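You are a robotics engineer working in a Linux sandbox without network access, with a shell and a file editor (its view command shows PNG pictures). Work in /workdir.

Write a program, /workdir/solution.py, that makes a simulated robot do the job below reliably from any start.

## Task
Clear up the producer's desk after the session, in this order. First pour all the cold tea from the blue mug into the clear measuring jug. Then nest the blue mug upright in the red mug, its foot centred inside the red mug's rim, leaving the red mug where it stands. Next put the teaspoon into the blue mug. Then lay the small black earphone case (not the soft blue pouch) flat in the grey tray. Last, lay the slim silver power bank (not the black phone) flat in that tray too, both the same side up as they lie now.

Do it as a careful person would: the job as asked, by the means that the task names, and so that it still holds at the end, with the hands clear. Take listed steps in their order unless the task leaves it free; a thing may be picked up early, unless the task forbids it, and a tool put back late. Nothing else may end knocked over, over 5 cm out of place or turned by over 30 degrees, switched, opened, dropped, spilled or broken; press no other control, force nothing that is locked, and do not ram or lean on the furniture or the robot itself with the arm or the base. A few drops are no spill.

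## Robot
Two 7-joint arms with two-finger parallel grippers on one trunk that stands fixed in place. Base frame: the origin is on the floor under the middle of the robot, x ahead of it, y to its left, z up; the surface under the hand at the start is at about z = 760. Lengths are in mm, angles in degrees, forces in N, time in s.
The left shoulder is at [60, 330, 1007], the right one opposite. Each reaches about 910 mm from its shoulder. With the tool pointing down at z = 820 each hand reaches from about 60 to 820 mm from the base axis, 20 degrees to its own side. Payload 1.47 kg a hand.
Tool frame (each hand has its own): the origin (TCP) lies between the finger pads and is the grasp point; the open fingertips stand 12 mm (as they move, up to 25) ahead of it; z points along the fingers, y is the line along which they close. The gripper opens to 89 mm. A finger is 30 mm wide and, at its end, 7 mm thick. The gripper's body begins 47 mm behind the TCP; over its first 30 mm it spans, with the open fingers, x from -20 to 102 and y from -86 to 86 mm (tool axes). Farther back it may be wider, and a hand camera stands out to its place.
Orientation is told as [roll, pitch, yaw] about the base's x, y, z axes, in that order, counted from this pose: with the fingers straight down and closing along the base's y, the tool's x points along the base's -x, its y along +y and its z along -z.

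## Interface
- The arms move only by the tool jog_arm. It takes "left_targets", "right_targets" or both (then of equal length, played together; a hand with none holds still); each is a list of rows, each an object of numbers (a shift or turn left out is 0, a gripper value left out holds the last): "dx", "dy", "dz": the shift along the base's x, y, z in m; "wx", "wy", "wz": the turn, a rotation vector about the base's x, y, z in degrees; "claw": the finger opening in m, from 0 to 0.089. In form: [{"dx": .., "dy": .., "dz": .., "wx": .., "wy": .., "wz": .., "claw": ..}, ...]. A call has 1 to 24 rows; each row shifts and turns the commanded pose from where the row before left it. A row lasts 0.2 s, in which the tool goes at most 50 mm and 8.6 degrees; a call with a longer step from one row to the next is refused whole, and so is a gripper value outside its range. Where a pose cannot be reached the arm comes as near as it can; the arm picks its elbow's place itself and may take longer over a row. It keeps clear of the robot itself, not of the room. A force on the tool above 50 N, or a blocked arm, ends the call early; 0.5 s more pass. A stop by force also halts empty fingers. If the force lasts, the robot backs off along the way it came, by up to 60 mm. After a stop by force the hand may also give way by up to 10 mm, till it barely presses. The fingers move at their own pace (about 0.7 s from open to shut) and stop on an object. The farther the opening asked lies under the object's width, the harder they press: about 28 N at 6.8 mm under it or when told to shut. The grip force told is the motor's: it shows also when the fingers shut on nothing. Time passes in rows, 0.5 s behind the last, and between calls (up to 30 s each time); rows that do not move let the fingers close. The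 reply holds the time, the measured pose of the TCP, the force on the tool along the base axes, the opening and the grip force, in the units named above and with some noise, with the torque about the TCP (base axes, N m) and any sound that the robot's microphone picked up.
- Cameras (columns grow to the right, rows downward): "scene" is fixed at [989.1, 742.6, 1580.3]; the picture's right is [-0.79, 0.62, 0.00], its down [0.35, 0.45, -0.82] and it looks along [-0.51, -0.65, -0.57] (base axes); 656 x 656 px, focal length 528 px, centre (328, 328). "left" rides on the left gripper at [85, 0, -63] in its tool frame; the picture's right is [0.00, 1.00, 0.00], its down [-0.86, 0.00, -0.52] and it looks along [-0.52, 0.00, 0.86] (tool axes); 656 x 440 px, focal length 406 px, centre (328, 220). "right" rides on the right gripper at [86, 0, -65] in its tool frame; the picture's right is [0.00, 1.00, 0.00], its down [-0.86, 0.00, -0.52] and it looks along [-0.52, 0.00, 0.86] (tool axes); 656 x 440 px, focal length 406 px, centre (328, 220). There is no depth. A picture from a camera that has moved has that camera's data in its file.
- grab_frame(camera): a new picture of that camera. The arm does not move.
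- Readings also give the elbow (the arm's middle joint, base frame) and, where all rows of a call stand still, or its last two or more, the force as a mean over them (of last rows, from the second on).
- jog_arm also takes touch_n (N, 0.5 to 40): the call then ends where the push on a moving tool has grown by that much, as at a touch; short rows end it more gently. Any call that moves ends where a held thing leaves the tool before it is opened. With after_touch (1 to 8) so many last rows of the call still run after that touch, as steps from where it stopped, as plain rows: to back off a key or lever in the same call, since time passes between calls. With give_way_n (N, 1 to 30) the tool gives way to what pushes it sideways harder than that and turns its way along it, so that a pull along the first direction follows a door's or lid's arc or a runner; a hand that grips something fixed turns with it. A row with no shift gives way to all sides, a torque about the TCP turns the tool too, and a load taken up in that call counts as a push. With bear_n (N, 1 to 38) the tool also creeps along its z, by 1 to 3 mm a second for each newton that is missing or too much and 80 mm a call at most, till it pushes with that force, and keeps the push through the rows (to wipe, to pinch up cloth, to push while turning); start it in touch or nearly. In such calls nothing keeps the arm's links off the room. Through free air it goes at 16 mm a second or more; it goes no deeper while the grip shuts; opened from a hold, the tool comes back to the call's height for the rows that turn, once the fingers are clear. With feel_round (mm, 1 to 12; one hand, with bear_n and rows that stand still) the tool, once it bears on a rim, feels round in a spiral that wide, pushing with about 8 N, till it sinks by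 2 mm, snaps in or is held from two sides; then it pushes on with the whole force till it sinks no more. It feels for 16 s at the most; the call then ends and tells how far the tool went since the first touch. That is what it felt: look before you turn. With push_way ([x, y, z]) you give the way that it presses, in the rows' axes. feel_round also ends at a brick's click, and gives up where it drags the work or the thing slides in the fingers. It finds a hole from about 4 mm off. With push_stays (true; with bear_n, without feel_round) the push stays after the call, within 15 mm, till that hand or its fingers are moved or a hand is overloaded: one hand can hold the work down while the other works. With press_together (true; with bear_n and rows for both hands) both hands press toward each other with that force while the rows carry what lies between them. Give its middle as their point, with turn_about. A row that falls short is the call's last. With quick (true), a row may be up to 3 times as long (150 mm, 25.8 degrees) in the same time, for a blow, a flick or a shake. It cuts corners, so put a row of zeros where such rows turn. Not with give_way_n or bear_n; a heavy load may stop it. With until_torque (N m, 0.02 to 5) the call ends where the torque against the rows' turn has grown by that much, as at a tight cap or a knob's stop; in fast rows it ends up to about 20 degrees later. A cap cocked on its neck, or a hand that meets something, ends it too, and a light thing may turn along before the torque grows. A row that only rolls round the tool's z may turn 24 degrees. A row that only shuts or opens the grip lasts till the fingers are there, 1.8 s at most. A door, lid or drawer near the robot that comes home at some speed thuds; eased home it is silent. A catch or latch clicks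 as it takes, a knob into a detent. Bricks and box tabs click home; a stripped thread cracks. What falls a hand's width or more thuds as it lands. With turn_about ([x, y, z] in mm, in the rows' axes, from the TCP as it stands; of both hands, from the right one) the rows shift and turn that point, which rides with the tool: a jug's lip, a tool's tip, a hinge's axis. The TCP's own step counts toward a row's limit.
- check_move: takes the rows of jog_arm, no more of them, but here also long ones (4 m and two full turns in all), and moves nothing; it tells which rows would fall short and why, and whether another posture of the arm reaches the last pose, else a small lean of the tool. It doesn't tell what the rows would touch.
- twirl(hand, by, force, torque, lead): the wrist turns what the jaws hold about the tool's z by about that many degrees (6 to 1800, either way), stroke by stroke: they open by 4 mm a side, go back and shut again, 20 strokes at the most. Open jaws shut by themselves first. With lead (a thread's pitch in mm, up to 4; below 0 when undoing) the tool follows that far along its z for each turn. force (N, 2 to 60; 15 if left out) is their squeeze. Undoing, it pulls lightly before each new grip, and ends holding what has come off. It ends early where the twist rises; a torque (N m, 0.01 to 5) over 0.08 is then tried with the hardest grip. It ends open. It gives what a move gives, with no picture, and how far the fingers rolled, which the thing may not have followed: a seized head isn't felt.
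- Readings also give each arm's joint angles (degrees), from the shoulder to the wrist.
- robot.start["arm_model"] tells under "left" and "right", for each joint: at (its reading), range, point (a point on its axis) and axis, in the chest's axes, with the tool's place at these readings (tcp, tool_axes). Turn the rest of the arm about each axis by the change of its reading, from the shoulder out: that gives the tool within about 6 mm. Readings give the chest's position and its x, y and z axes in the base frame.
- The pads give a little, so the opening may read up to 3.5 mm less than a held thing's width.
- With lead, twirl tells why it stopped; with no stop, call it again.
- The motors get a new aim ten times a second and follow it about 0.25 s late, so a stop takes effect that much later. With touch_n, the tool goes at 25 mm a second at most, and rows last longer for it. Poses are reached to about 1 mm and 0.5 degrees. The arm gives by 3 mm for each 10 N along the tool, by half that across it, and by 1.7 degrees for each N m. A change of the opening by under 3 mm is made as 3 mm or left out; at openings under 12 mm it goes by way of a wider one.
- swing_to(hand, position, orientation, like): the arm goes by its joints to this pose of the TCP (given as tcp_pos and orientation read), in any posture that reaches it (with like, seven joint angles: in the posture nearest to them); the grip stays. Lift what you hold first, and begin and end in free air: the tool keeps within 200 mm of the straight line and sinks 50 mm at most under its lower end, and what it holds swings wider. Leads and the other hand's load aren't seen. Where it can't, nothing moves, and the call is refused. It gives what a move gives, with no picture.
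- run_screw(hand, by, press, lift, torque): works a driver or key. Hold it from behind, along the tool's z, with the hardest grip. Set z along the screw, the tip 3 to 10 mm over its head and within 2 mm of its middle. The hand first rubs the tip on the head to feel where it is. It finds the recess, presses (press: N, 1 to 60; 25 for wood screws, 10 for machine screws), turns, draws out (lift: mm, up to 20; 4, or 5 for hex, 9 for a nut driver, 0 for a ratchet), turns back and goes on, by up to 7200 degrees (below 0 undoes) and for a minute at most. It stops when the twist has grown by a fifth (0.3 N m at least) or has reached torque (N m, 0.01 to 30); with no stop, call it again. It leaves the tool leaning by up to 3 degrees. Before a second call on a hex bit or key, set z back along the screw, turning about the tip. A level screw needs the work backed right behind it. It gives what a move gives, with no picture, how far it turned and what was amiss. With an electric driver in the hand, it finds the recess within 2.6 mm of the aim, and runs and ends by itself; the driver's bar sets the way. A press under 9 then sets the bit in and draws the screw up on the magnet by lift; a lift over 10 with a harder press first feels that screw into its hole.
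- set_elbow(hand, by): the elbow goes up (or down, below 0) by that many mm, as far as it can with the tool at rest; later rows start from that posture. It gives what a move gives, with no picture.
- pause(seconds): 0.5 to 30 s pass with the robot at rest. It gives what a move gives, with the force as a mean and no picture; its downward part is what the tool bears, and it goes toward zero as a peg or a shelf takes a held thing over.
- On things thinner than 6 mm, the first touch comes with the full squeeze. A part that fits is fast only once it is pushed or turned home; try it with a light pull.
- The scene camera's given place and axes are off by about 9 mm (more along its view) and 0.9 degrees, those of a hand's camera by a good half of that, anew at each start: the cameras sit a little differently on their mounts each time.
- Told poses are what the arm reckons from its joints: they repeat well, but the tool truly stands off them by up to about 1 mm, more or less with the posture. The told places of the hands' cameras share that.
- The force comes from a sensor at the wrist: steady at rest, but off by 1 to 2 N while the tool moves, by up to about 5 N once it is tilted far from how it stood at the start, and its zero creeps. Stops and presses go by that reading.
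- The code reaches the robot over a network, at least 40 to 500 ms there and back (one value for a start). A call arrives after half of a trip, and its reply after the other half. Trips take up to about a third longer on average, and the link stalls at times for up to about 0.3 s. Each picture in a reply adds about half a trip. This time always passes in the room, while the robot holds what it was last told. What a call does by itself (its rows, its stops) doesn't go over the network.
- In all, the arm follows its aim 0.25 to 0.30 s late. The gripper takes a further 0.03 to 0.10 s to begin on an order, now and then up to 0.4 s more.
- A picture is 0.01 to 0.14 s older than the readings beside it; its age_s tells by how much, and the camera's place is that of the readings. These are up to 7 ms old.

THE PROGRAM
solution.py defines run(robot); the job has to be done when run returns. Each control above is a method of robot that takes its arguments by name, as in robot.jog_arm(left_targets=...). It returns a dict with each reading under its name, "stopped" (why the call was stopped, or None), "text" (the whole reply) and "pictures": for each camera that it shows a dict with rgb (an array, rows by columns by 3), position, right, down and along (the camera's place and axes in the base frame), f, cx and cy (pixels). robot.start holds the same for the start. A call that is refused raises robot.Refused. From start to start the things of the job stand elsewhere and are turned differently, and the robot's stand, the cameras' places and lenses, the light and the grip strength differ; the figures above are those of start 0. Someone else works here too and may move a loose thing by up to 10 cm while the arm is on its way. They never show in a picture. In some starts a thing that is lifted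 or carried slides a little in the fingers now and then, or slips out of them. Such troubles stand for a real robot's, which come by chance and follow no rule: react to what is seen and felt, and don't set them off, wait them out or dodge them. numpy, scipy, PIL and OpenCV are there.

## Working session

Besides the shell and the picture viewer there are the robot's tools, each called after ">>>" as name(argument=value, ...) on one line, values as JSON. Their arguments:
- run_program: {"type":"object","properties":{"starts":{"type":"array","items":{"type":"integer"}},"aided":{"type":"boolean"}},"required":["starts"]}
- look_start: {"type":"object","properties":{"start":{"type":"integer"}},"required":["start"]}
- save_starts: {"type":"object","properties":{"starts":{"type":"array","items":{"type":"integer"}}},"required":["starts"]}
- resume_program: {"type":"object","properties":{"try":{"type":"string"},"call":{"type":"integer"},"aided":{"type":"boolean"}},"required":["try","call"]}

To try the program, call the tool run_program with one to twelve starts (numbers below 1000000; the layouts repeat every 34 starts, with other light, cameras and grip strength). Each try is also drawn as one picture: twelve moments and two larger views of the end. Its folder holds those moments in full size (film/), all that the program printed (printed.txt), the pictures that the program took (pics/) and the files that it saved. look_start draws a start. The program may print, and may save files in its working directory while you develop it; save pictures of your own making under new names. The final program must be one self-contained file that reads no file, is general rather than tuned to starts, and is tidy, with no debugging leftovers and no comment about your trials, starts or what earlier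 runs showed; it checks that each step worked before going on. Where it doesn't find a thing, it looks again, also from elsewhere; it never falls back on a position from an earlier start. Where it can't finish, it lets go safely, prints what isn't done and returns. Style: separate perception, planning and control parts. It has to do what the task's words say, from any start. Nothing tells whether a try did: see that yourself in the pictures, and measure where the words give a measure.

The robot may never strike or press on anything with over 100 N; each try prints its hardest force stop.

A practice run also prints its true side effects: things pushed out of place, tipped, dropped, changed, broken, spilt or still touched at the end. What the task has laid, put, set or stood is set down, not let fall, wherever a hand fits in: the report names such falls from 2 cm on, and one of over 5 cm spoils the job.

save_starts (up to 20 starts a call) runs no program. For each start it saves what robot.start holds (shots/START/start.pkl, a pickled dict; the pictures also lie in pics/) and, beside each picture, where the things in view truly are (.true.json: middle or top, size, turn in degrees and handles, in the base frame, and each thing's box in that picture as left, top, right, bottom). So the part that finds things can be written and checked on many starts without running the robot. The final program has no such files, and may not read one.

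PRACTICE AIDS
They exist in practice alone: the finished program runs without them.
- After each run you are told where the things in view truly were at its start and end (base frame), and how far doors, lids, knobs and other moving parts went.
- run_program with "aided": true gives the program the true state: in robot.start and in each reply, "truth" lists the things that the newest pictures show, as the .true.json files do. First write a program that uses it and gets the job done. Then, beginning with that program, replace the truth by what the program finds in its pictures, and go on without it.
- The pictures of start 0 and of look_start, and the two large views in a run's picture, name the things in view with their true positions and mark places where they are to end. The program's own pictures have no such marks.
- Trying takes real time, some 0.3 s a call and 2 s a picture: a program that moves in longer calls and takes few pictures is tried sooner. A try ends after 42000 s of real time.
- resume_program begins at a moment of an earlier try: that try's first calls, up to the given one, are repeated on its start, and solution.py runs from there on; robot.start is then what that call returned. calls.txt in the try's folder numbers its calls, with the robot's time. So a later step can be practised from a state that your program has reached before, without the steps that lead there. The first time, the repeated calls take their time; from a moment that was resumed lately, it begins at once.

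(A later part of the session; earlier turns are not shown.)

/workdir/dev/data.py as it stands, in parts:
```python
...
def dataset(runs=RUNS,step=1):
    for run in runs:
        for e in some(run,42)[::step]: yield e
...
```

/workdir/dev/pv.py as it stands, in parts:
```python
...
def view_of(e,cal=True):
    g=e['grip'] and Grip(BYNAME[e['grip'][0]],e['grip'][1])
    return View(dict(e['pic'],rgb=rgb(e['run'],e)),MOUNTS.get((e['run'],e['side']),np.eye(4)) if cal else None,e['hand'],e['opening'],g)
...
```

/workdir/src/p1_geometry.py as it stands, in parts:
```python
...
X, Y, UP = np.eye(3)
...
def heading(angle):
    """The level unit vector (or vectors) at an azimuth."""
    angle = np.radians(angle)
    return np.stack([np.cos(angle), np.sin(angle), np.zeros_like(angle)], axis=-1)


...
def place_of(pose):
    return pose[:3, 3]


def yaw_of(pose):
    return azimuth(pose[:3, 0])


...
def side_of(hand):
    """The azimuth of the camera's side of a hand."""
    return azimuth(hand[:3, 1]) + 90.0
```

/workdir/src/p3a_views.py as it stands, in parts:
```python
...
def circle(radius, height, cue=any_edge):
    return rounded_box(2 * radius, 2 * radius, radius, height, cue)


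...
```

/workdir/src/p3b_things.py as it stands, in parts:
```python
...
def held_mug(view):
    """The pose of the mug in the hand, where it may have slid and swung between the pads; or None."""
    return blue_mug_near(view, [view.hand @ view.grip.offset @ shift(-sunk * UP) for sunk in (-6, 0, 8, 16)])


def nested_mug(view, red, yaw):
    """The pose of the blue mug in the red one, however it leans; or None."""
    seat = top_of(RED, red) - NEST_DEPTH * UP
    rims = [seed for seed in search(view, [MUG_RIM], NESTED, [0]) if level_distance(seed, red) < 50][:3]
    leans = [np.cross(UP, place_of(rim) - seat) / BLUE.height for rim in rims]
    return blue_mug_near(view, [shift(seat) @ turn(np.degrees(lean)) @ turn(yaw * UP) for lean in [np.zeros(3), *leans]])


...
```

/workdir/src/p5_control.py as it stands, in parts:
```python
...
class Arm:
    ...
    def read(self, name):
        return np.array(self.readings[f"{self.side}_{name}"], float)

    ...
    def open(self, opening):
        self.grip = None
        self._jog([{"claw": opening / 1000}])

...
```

```bash
cd /workdir; cat src/p6_job.py; cat dev/pv.py dev/data.py dev/lg.py dev/track.py dev/evalfind.py dev/report.py
```

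```text
# ======================================================================================
# The job
# ======================================================================================

ATTEMPTS = 5
UNMOVED = 15.0                  # a thing seen within this of where it was expected has not been moved
OUTLOOK_HEIGHT = 520.0
OUTLOOKS = [("right", 570, -350), ("left", 440, 380), ("left", 610, 30), ("right", 600, -130), ("right", 440, -170),
            ("left", 450, 200), ("right", 680, -480), ("left", 380, 540), ("right", 400, -480), ("left", 600, 520)]


def outlook(side, x, y, twist=0.0):
    return view_from_above(side, np.array([x, y, DESK]), OUTLOOK_HEIGHT, twist)


class Job:
    def __init__(self, robot):
        self.arms = {side: Arm(robot, side) for side in SHOULDERS}
        self.parks = {side: outlook(side, x, y) for side, x, y in OUTLOOKS[:2]}
        self.world = {}
        self.poured = False

    # ------------------------------------------------------------ moving about

    def surroundings(self, arm):
        return {thing: pose for thing, pose in self.world.items() if not (arm.grip and thing is arm.grip.thing)}

    def pace(self, arm):
        if arm.grip is None:
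            return BRISK
        return GENTLE if arm.grip.thing is BLUE and not self.poured else CARRYING

    def travel(self, arm, pose):
        """Takes the hand to a pose, over the things on the way."""
        way = route(self.surroundings(arm), arm.side, arm.pose, pose, arm.balls, arm.twist)
        if way is None:
            raise Setback(f"no clear way for the {arm.side} hand")
        for leg in (way[:1], way[1:-1], way[-1:]):
            if len(leg) > 1 or not same_pose(arm.pose, leg[0]):
                arm.move(*leg, pace=self.pace(arm))

    def park(self, arm):
        park = self.parks[arm.side]
        if not same_pose(arm.pose, park):
            self.travel(arm, park)
        if arm.is_contorted():
            arm.swing(park)

    def choose(self, options, arm=None):
        """The cheapest option that the arm can follow from where it stands."""
        for option in cheapest(options)[:10]:
            mover = arm or self.arms[option.side]
            if mover.reaches(itinerary(mover.side, mover.pose, mover.twist, option.poses)):
                return option
        raise Setback("no way is in reach")

    # ------------------------------------------------------------ keeping track of things

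    def sight(self, view, thing):
        """Notes where a view shows a thing; returns how far that is from where it was, or None."""
        before = self.world.get(thing)
        pose = find(view, thing, self.world)
        if pose is None:
            return None
        self.world[thing] = pose
        return np.inf if before is None else displacement(thing, before, pose)

    def survey(self, *things):
        """Looks at the desk from one outlook after the other until all these things have been seen."""
        missing, outlooks = list(things), [(*spot, twist) for twist in (0, 60) for spot in OUTLOOKS]
        while missing and outlooks:
            places = np.array([place_of(self.world[thing])[:2] for thing in missing if thing in self.world])
            if len(places):
                outlooks.sort(key=lambda spot: np.linalg.norm(places - spot[1:3], axis=1).max() + 5 * spot[3])
            side, *spot = outlooks.pop(0)
            arm = self.arms[side]
            self.park_others(arm)
            self.travel(arm, outlook(side, *spot))
            view = arm.look()
            for thing in THINGS:
                if self.sight(view, thing) is not None and thing in missing:
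                    missing.remove(thing)
        if missing:
            raise Setback(f"the {missing[0].name} is not to be seen")

    def park_others(self, arm):
        for other in self.arms.values():
            if other is not arm:
                self.park(other)

    def confirm(self, arm, thing):
        """Measures a thing from close by; it has to be where it was expected."""
        view = arm.look()
        if arm.grip:
            arm.grip = held_grip(view) or arm.grip
        moved = self.sight(view, thing)
        if moved is None or moved > UNMOVED:
            raise Setback(f"the {thing.name} is not where it was expected")

    def approach(self, arm, target, planner, viewpoint):
        """Carries the held thing to a sight of its target, following that if it has moved; returns the plan."""
        searches = [np.zeros(3), 70 * UP, *(70 * (UP + heading(angle)) for angle in (0, 180, 90, 270))]
        for _ in range(len(searches) + 3):
            plan = self.choose(planner(self.surroundings(arm), arm.side, arm.grip), arm)
            self.travel(arm, within_reach(arm.side, shift(searches[0]) @ viewpoint(plan.poses[0])))
            view = arm.look()
            arm.grip = held_grip(view) or arm.grip
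            moved = self.sight(view, target)
            if moved is None:
                searches.pop(0)
                if not searches:
                    break
            elif moved < UNMOVED:
                return self.choose(planner(self.surroundings(arm), arm.side, arm.grip), arm)
            else:
                searches[0] = np.zeros(3)
        raise Setback(f"the {target.name} is not to be seen")

    # ------------------------------------------------------------ taking and putting down

    def take(self, thing, *destinations):
        plan = self.choose(pickups(self.world, SHOULDERS, thing, destinations))
        arm, hover = self.arms[plan.side], hover_height(thing)
        self.park_others(arm)
        arm.open(APPROACH_OPENING[thing])
        self.travel(arm, within_reach(arm.side, raised(plan.grip.hand_for(self.world[thing]), hover + 60)))
        self.confirm(arm, thing)
        arm.move(raised(plan.grip.hand_for(self.world[thing]), hover), pace=CARRYING)
        self.confirm(arm, thing)
        grasp = plan.grip.hand_for(self.world[thing])
        arm.align(raised(grasp, hover))
        if arm.feel(raised(grasp, 6 if thing is SPOON else 0), 4.0):
            raise Setback(f"the fingers met something above the {thing.name}")
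        if thing is SPOON:
            arm.feel(raised(grasp, -6), 1.0)
            arm.move(raised(arm.pose, SPOON_TIPS))
        arm.home = self.world[thing]
        if not arm.close_on(Grip(thing, inverse(raised(grasp, arm.pose[2, 3] - grasp[2, 3])) @ arm.home)):
            raise Setback(f"the fingers missed the {thing.name}")
        arm.move(raised(arm.pose, LIFT), pace=self.pace(arm))
        return arm

    def lower(self, arm, pose):
        """Lets the held thing down until it touches; it has to get about as low as the pose says."""
        arm.align(raised(pose, min(arm.pose[2, 3] - pose[2, 3], 60)))
        touched = arm.feel(raised(pose, 8), 4.0) or arm.feel(raised(pose, -12), 1.2)
        if not touched or arm.pose[2, 3] > pose[2, 3] + 10:
            raise Setback(f"the {arm.grip.thing.name} did not come to rest as expected")

    def let_go(self, arm):
        thing = arm.grip.thing
        self.world[thing] = arm.pose @ arm.grip.offset
        arm.open(RELEASE_OPENING[thing])
        arm.move(raised(arm.pose, hover_height(thing) + 10), pace=GENTLE)

    def put_back(self, arm):
        pose = arm.grip.hand_for(arm.home)
        self.travel(arm, raised(pose, LIFT))
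        self.lower(arm, pose)
        self.let_go(arm)

    def recover(self):
        """Leaves both hands empty and parked."""
        for arm in self.arms.values():
            try:
                if arm.pose[2, 3] < DESK + 300:
                    if arm.grip is None:
                        arm.open(min(max(arm.opening, 30) + 12, FULL_OPENING))
                    arm.move(within_reach(arm.side, raised(arm.pose, 70)), pace=GENTLE)
                if arm.grip:
                    self.put_back(arm)
                self.park(arm)
            except Setback as setback:
                print(f"While recovering: {setback}")

    # ------------------------------------------------------------ the steps

    def prepare(self):
        for side in ("left", "right"):
            if not self.arms[side].swing(self.parks[side]):
                self.park(self.arms[side])
        self.survey(*THINGS)
        self.calibrate(self.arms["right"], BLUE)
        self.calibrate(self.arms["left"], TRAY)

    def calibrate(self, arm, thing):
        self.park_others(arm)
        views = []
        for height, twist in ((420, 0), (260, 65), (260, -65)):
            self.travel(arm, view_from_above(arm.side, top_of(thing, self.world[thing]), height - (70 if thing is BLUE else 0), twist))
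            views.append(arm.look())
            self.sight(views[-1], thing)
        self.park(arm)

    def pour(self, arm):
        plan = self.approach(arm, JUG, pours, lambda hand: aimed(hand, top_of(JUG, self.world[JUG]), 275, 14))
        flowing = np.searchsorted(POUR_ANGLES, 30)
        self.travel(arm, plan.poses[0])
        arm.move(*plan.poses[1:flowing + 1], pace=Pace(12.0, 3.0, 3))
        arm.move(*plan.poses[flowing + 1:], pace=POURING)
        arm.rest(3.0)
        arm.move(*plan.poses[-2::-1], pace=GENTLE)
        self.poured = True

    def nest(self, arm):
        self.approach(arm, RED, nestings, lambda hand: aimed(hand, top_of(RED, self.world[RED]), 235, 15))
        side = side_of(arm.pose)

        def seat():
            return upright_hand(arm.grip, top_of(RED, self.world[RED]) - NEST_DEPTH * UP, side)

        def depth_at(across, along):
            spot = shift(across * heading(side + 90) + along * heading(side)) @ seat()
            arm.move(raised(arm.pose, max(spot[2, 3] + 8 - arm.pose[2, 3], 0)), pace=GENTLE)
            arm.align(raised(spot, 8))
            if not arm.feel(raised(spot, -7), 0.8, force=2.5):
                raise Setback("the blue mug did not meet the red one")
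            return -arm.pose[2, 3]

        arm.move(shift(-72 * heading(side)) @ raised(seat(), 22), pace=GENTLE)
        self.confirm(arm, RED)
        arm.move(raised(seat(), 22), pace=GENTLE)
        on_rim = depth_at(8, 0)
        probes = [(0, 0), *(radius * heading(angle)[:2] for radius in (2.5, 4.5) for angle in range(0, 360, 60))]
        if not any(depth_at(*probe) > on_rim + 0.6 * NEST_DEPTH for probe in probes):
            raise Setback("the blue mug's foot did not sink into the red mug")
        self.let_go(arm)
        self.confirm(arm, BLUE)

    def move_mug(self):
        self.survey(BLUE, JUG, RED)
        arm = self.take(BLUE, *([nestings] if self.poured else [pours, nestings]))
        if not self.poured:
            self.pour(arm)
        self.nest(arm)
        self.park(arm)

    def stow_spoon(self):
        self.survey(SPOON, BLUE)
        arm = self.take(SPOON, spoon_drops)
        plan = self.approach(arm, BLUE, spoon_drops,
                             lambda _: view_from_above(arm.side, top_of(BLUE, self.world[BLUE]), 200, pitch=12))
        self.travel(arm, plan.poses[0])
        if arm.feel(plan.poses[1], 4.0):
            raise Setback("the teaspoon met the rim")
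        self.lower(arm, plan.poses[-1])
        self.world[SPOON] = arm.pose @ arm.grip.offset
        arm.open(RELEASE_OPENING[SPOON])
        arm.move(arm.pose @ shift(-50 * UP), pace=GENTLE)
        self.travel(arm, view_from_above(arm.side, top_of(BLUE, self.world[BLUE]), 240, pitch=8))
        self.confirm(arm, BLUE)
        self.park(arm)

    def stow(self, thing):
        self.survey(thing, TRAY)
        arm = self.take(thing, tray_slots)
        plan = self.approach(arm, TRAY, tray_slots, lambda hand: tray_viewpoint(self.world[TRAY], hand))
        self.travel(arm, plan.poses[0])
        self.lower(arm, plan.poses[-1])
        self.let_go(arm)
        self.confirm(arm, thing)
        self.park(arm)

    def attempt(self, step):
        for _ in range(ATTEMPTS):
            try:
                step()
                return True
            except Setback as setback:
                print(f"Setback: {setback}")
                self.recover()
        return False


def run(robot):
    job = Job(robot)
    steps = [("finding the things", job.prepare),
             ("pouring the tea and nesting the mugs", job.move_mug),
             ("putting the teaspoon into the blue mug", job.stow_spoon),
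             ("laying the earphone case in the tray", lambda: job.stow(CASE)),
             ("laying the power bank in the tray", lambda: job.stow(BANK))]
    for index, (_, step) in enumerate(steps):
        if not job.attempt(step):
            print("Not done: " + "; ".join(name for name, _ in steps[index:]))
            return
    print("The desk is cleared.")
import sys,glob,os,time; sys.path.insert(0,'/workdir/dev')
from lg import *
for f in sorted(glob.glob('/workdir/src/p[123]*.py')): exec(compile(open(f).read(),f,'exec'))
np.set_printoptions(precision=2,suppress=True,linewidth=170)
BYNAME={t.name:t for t in THINGS}
RUNS=['009_start0','009_start1']+[f'010_start{s}' for s in range(2,14)]
MOUNTS=pickle.load(open('/workdir/dev/mounts.pkl','rb')) if os.path.exists('/workdir/dev/mounts.pkl') else {}
def view_of(e,cal=True):
    g=e['grip'] and Grip(BYNAME[e['grip'][0]],e['grip'][1])
    return View(dict(e['pic'],rgb=rgb(e['run'],e)),MOUNTS.get((e['run'],e['side']),np.eye(4)) if cal else None,e['hand'],e['opening'],g)
def disp(v,g=.65): return np.ascontiguousarray((255*(v.rgb[:,:,::-1]/255.)**g).astype(np.uint8))
def draw(im,v,pose,outlines,col=(0,255,0),k=1):
    for o in outlines:
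        for p in v.project(apply(pose,o.points)):
            if np.abs(p).max()<3000: cv2.circle(im,tuple(np.round(((p+.5)*k-.5)*16).astype(int)),8,col,-1,cv2.LINE_AA,4)
def some(run,cap=45): return frames(run)[:cap]
exec(open('/workdir/dev/pv.py').read())
def upright(p,tl): return tl<=2
def visible(v,th,p):
    b=th.body; o=rounded_box(b.length,b.width,b.corner,b.high); px=v.project(apply(p,o.points))
    return float((sample(v.free,px[None])>.5).mean())
def dataset(runs=RUNS,step=1):
    for run in runs:
        for e in some(run,42)[::step]: yield e
def truth_of(e):
    """poses of things whose place is sure at this picture"""
    K=dict(e['known']); K.update(e['true'])
    return {n:v for n,v in K.items() if not(e['grip'] and e['grip'][0]==n)}
import pickle,glob,cv2,sys,numpy as np
sys.path.insert(0,'/workdir/dev')
from mont import mont
def load(run): return pickle.load(open(f'/workdir/runs/{run}/log.pkl','rb'))
def rgb(run,e): return np.ascontiguousarray(cv2.imread(e['file'])[:,:,::-1])
def frames(run):
    E=[e for e in load(run) if e['name']=='grab_frame']
    F=sorted((f for f in glob.glob(f'/workdir/runs/{run}/pics/*.png') if not f.split('/')[-1].startswith('000_')),key=lambda f:int(f.split('/')[-1].split('_')[0]))
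    assert len(E)==len(F),(len(E),len(F))
    for e,f in zip(E,F): e['file']=f; e['run']=run; assert e['side'] in f.split('/')[-1]
    return E
def sheet(items,cols=5,scale=.5,gamma=.75,out='/workdir/dev/v.png'):
    ims=[]
    for run,e in items:
        im=(255*(rgb(run,e)[:,:,::-1]/255.)**gamma).astype(np.uint8); im=cv2.resize(im,None,fx=scale,fy=scale,interpolation=cv2.INTER_AREA)
        cv2.putText(im,f"{run[4:]} {e['n']} {'/'.join(e['stack'][-2:])}",(3,14),0,0.45,(0,255,0),1); ims.append(im)
    cv2.imwrite(out,mont(ims,cols))
def calls(run,a=0,b=9999):
    for e in load(run):
        if a<=e['n']<=b and e['name'] not in('grab_frame','check_move'):
            r=e['r']; k=e['kw']; h='left' if 'left_targets' in k or k.get('hand')=='left' else 'right'
            print(e['n'],e['name'][:3],h[0],len(k.get(h+'_targets',[])),r['time_s'],r[h+'_tcp_pos'],'J',np.round(r[h+'_joint angles']).astype(int).tolist(),'el',round(r[h+'_elbow'][2]),'F',r.get(h+'_mean force',r[h+'_contact_force']),'g',r[h+'_finger_gap'],'T' if r['stopped'] else '')
if __name__=='__main__':
    run=sys.argv[2]
    if sys.argv[1]=='c': calls(run,*map(int,sys.argv[3:]))
    else:
        a,b=map(int,sys.argv[3:5]) if len(sys.argv)>3 else (0,9999)
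        sheet([(run,e) for e in frames(run) if a<=e['n']<=b])
import sys; sys.path.insert(0,'dev')
from lg import *
from scipy.spatial.transform import Rotation as Rot
np.set_printoptions(precision=1,suppress=True,linewidth=170)
def track(run,name,a,b,side='right'):
    for e in load(run):
        if not(a<=e['n']<=b) or e['name'] in('grab_frame','check_move'): continue
        r=e['r']; T=[t for t in r.get('truth') or [] if t['name']==name and 'centre' in t]
        R=Rot.from_euler('xyz',r[side+'_orientation'],degrees=True).as_matrix()@np.diag([-1,1,-1]); p=np.array(r[side+'_tcp_pos'])
        if T:
            t=T[0]; print(e['n'],e['name'][:3],len(e['kw'].get(side+'_targets',[])),r['time_s'],p,'rel',R.T@(t['centre']-p),'tilt',t['tilt'],'yaw',t['yaw'],t['foot_top_z'],'gap',r[side+'_finger_gap'],r[side+'_finger_force'],'Tq',R.T@r[side+'_torque']*1000,'T' if r['stopped'] else '')
if __name__=='__main__': track(sys.argv[1],sys.argv[2],int(sys.argv[3]),int(sys.argv[4]),*sys.argv[5:])
exec(open('/workdir/dev/data.py').read())
part=int(sys.argv[1]); only=[t for t in THINGS if len(sys.argv)<3 or any(k in t.name for k in sys.argv[2].split(','))]
rng=np.random.default_rng(0); out=[]
_search=search
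for e in dataset(RUNS[part::2]):
    v=view_of(e); K=truth_of(e); cache={}
    def search(view,ol,level,yaws):
        k=(id(ol[0]),level)
        if k not in cache: cache[k]=_search(view,ol,level,yaws)
        return cache[k]
    for t in only:
        if e['grip'] and e['grip'][0]==t.name: continue
        p,tl=K.get(t.name,(None,0)); vis=visible(v,t,p) if p is not None else 0
        if t is RED and 'blue mug' in K and K['blue mug'][0][2,3]>800: vis=0
        for mode in 'ABC' if vis>.1 else 'A':
            W={} if mode=='A' else {t:shift((3 if mode=='B' else rng.uniform(20,100))*heading(rng.uniform(0,360)))@p@turn(rng.normal()*(1 if mode=='B' else 8)*UP)}
            LAST.clear(); q=find(v,t,W.get(t)); q=q and q.pose; l=[x for x in LAST if q is not None and level_distance(x[0],q)<1e-6] or [x for x in LAST if p is not None and level_distance(x[0],p)<6]
            out.append(dict(run=e['run'],n=e['n'],stack=e['stack'],thing=t.name,mode=mode,true=p,tilt=tl,vis=vis,pose=q,info=max(l,key=lambda x:x[2]) if l else None,scale=v.scale_at(place_of(p)) if p is not None else 0))
pickle.dump(out,open(f'/workdir/dev/ev{part}.pkl','wb'))
exec(open('/workdir/dev/data.py').read())
O=[o for p in(0,1) for o in pickle.load(open(f'/workdir/dev/ev{p}.pkl','rb'))]
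def err(o):
    if o['true'] is None: return 999,0
    d=place_of(o['pose'])-place_of(o['true']); n=o['thing']
    return np.hypot(np.linalg.norm(d[:2]),max(abs(d[2])-4,0)),abs(wrap(yaw_of(o['pose'])-yaw_of(o['true']),360 if n in('teaspoon','blue mug') else 180))*(n not in('measuring jug','red mug') and (n!='blue mug' or 'H' in sys.argv))
def line(o): i=o['info']; return f"{o['run'][9:]}:{o['n']}{o['mode']} {o['stack'][-1][:4]} v{o['vis']:.2f} t{o['tilt']} "+(f"s{i[1][0]:.2f} u{i[2]:.2f} f{i[3]:.0f}" if i else '-')
if __name__=='__main__':
  for n in dict.fromkeys(o['thing'] for o in O):
    Q=[o for o in O if o['thing']==n]; F=[o for o in Q if o['pose'] is not None]
    bad=[o for o in F if o['tilt']<5 and (err(o)[0]>6 or err(o)[1]>8)]; ok=np.array([err(o) for o in F if err(o)[0]<=6])
    miss=[o for o in Q if o['pose'] is None and o['vis']>.9 and o['tilt']<5]
    print(f"== {n}: found {len(F)} bad {len(bad)} miss {len(miss)}",np.percentile(ok,[50,90,99],axis=0).round(1).T.tolist())
    u=np.array([[o['info'][2],o['info'][3]] for o in F if err(o)[0]<=6 and o['info']]); print('   true support/firm',np.percentile(u,[0,2,10,50],axis=0).round(2).T.tolist()); seen=set()
    for tag,L in(('BAD',bad),('MISS',miss)):
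        L=[o for o in L if (k:=(tag,o['run'],o['n'])) not in seen and not seen.add(k)]
        for o in L[:12]: print('  ',tag,line(o),np.round(err(o)) if tag=='BAD' else '')
```

View /workdir/start0/pics/000_scene.png

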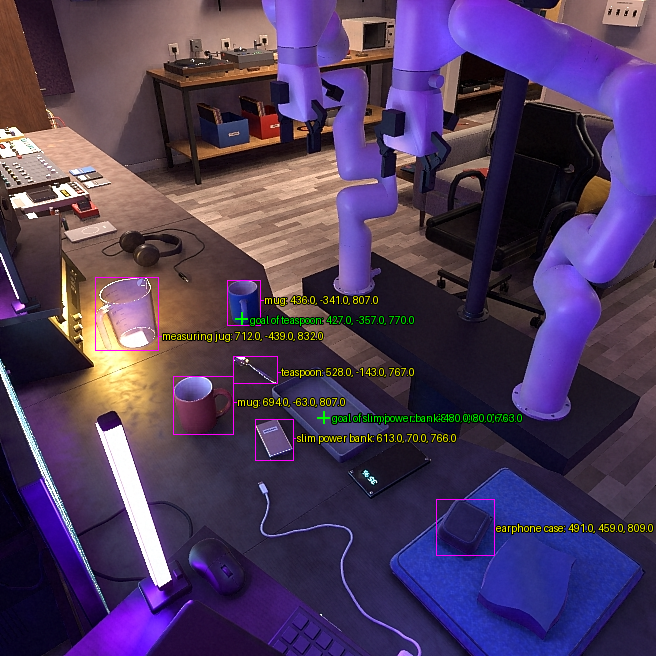

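```bash
cd /workdir; export OMP_NUM_THREADS=1 OPENBLAS_NUM_THREADS=1; (python dev/evalfind.py 0 & python dev/evalfind.py 1; wait); python dev/report.py
```

```text
== blue mug: found 426 bad 0 miss 31 [[1.1, 2.9, 4.6], [0.0, 0.0, 0.0]]
   true support/firm [[0.06, 0.1, 0.17, 0.22], [13.08, 18.49, 20.19, 35.2]]
   MISS 0:120A conf v1.00 t4 - 
   MISS 0:157A surv v1.00 t4 s1.00 u-0.38 f10 
   MISS 6:4A surv v1.00 t0 s1.00 u0.19 f36 
   MISS 6:97A surv v1.00 t3 - 
   MISS 6:133A conf v1.00 t2 s1.00 u-0.29 f13 
   MISS 8:159A conf v1.00 t0 - 
   MISS 8:196A surv v1.00 t0 s1.00 u-0.41 f9 
   MISS 12:142A conf v1.00 t2 - 
   MISS 12:183A surv v1.00 t2 s1.00 u-0.24 f17 
   MISS 12:220A surv v1.00 t2 s1.00 u-0.27 f15 
   MISS 1:4A surv v1.00 t0 s1.00 u0.22 f37 
   MISS 1:78A conf v0.94 t0 - 
== red mug: found 274 bad 0 miss 0 [[1.5, 2.6, 3.0], [0.0, 0.0, 0.0]]
   true support/firm [[0.05, 0.12, 0.18, 0.24], [14.1, 18.1, 19.63, 36.66]]
== measuring jug: found 227 bad 2 miss 0 [[1.6, 2.9, 4.4], [0.0, 0.0, 0.0]]
   true support/firm [[0.03, 0.05, 0.15, 0.25], [34.37, 40.81, 45.47, 60.29]]
   BAD 4:6A surv v0.00 t0 s0.81 u0.03 f34 [803.   0.]
   BAD 4:128A surv v0.00 t0 s0.80 u0.04 f35 [803.   0.]
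== teaspoon: found 454 bad 4 miss 0 [[1.4, 2.8, 4.4], [0.4, 1.0, 10.8]]
   true support/firm [[0.01, 0.08, 0.14, 0.22], [2.57, 3.37, 5.81, 8.42]]
   BAD 4:125A surv v0.00 t0 s1.00 u0.07 f5 [666. 159.]
   BAD 10:20A surv v0.00 t0 s1.00 u0.03 f6 [231.  88.]
   BAD 10:28A surv v0.00 t0 s1.00 u0.00 f3 [664.  98.]
   BAD 7:39B surv v0.56 t0 s0.68 u0.02 f3 [9. 9.]
== tray: found 678 bad 0 miss 0 [[0.6, 1.6, 3.1], [0.1, 0.3, 0.6]]
   true support/firm [[0.0, 0.02, 0.06, 0.15], [19.12, 21.13, 28.31, 55.31]]
== earphone case: found 279 bad 1 miss 20 [[2.1, 3.7, 5.0], [0.6, 2.1, 4.4]]
   true support/firm [[0.03, 0.04, 0.12, 0.26], [17.33, 20.06, 24.94, 34.59]]
   BAD 7:177C surv v0.78 t0 s0.87 u0.12 f21 [32.  5.]
   MISS 0:152A conf v1.00 t0 - 
   MISS 0:157A surv v1.00 t0 - 
   MISS 0:178A appr v1.00 t0 - 
   MISS 6:170A conf v1.00 t0 - 
   MISS 6:175A surv v1.00 t0 - 
   MISS 8:191A conf v1.00 t0 - 
   MISS 10:184A conf v1.00 t0 - 
   MISS 12:178A conf v1.00 t0 - 
   MISS 12:183A surv v1.00 t0 - 
   MISS 12:220A surv v1.00 t0 - 
   MISS 1:152A conf v1.00 t0 - 
   MISS 3:177A conf v1.00 t0 - 
== power bank: found 591 bad 1 miss 0 [[1.3, 2.3, 3.5], [0.3, 0.6, 1.0]]
   true support/firm [[0.01, 0.07, 0.18, 0.26], [13.8, 15.5, 21.05, 27.61]]
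   BAD 1:46A appr v0.00 t0 s1.00 u0.03 f28 [631.  17.]
```

```bash
cd /workdir; export OMP_NUM_THREADS=1 OPENBLAS_NUM_THREADS=1; cat > dev/t.py <<'E'
exec(open('/workdir/dev/data.py').read())
items=[]
for e in dataset():
    K=dict(e['known']); K.update(e['true'])
    if 'nest' in e['stack'] and 'blue mug' in e['true'] and e['true']['blue mug'][1]<=1: items.append((e,view_of(e),K))
print(len(items))
for r,h in ((34,7),(33,7),(35,7),(34,9),(33,5),(32,7)):
    MUG_BOTTOM=circle(r,h,dark_inside); H=[];N=[]
    for e,v,K in items:
        p=held_mug(v) if v.grip else nested_mug(v,K['red mug'][0],yaw_of(K['blue mug'][0]))
        if p is None: continue
        s=side_of(v.hand); t=K['blue mug'][0]
        (H if v.grip else N).append([np.degrees(p[:3,2]@heading(s)),np.degrees(p[:3,2]@heading(s+90)),*(np.array([heading(s),heading(s+90),UP])@(place_of(p)-place_of(t)))])
    print(r,h,'held',len(H),np.mean(H,0),np.std(H,0),'nested',len(N),np.mean(N,0),np.std(N,0))
E
python dev/t.py
```

```text
12
34 7 held 10 [ 0.02 -0.27 -0.09 -0.58  2.15] [0.4  0.4  0.83 0.33 0.61] nested 2 [ 0.2   0.23 -0.49 -0.23  0.73] [0.25 0.4  0.61 0.43 0.45]
33 7 held 9 [-1.2  -0.29  0.32 -0.58  6.61] [0.43 0.36 0.68 0.33 0.45] nested 2 [-0.03  0.26 -0.23 -0.2   1.99] [0.42 0.48 0.74 0.41 0.27]
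35 7 held 10 [ 1.31 -0.34 -0.71 -0.6  -3.13] [0.47 0.71 0.92 0.37 0.65] nested 2 [ 0.79 -0.08 -1.32  0.15 -0.19] [0.61 0.61 1.2  0.05 1.31]
34 9 held 10 [ 0.38 -0.15 -0.12 -0.57  0.02] [0.42 0.55 0.82 0.33 0.65] nested 2 [ 0.13  0.25 -0.37 -0.22  0.15] [0.26 0.32 0.66 0.43 0.33]
33 5 held 8 [-1.57  0.13  0.42 -0.59  8.93] [0.51 0.29 0.57 0.36 0.46] nested 2 [-0.45  0.34  0.48 -0.41  1.34] [0.56 0.65 1.07 0.05 0.84]
32 7 held 7 [-2.6  -0.3   1.16 -0.53 12.04] [0.63 0.41 0.57 0.36 0.39] nested 0 nan nan
numpy/_core/fromnumeric.py:3860: RuntimeWarning: Mean of empty slice.
  return _methods._mean(a, axis=axis, dtype=dtype,
numpy/_core/_methods.py:144: RuntimeWarning: invalid value encountered in scalar divide
  ret = ret.dtype.type(ret / rcount)
numpy/_core/_methods.py:222: RuntimeWarning: Degrees of freedom <= 0 for slice
  ret = _var(a, axis=axis, dtype=dtype, out=out, ddof=ddof,
numpy/_core/_methods.py:180: RuntimeWarning: invalid value encountered in divide
  arrmean = um.true_divide(arrmean, div, out=arrmean,
numpy/_core/_methods.py:214: RuntimeWarning: invalid value encountered in scalar divide
  ret = ret.dtype.type(ret / rcount)
```

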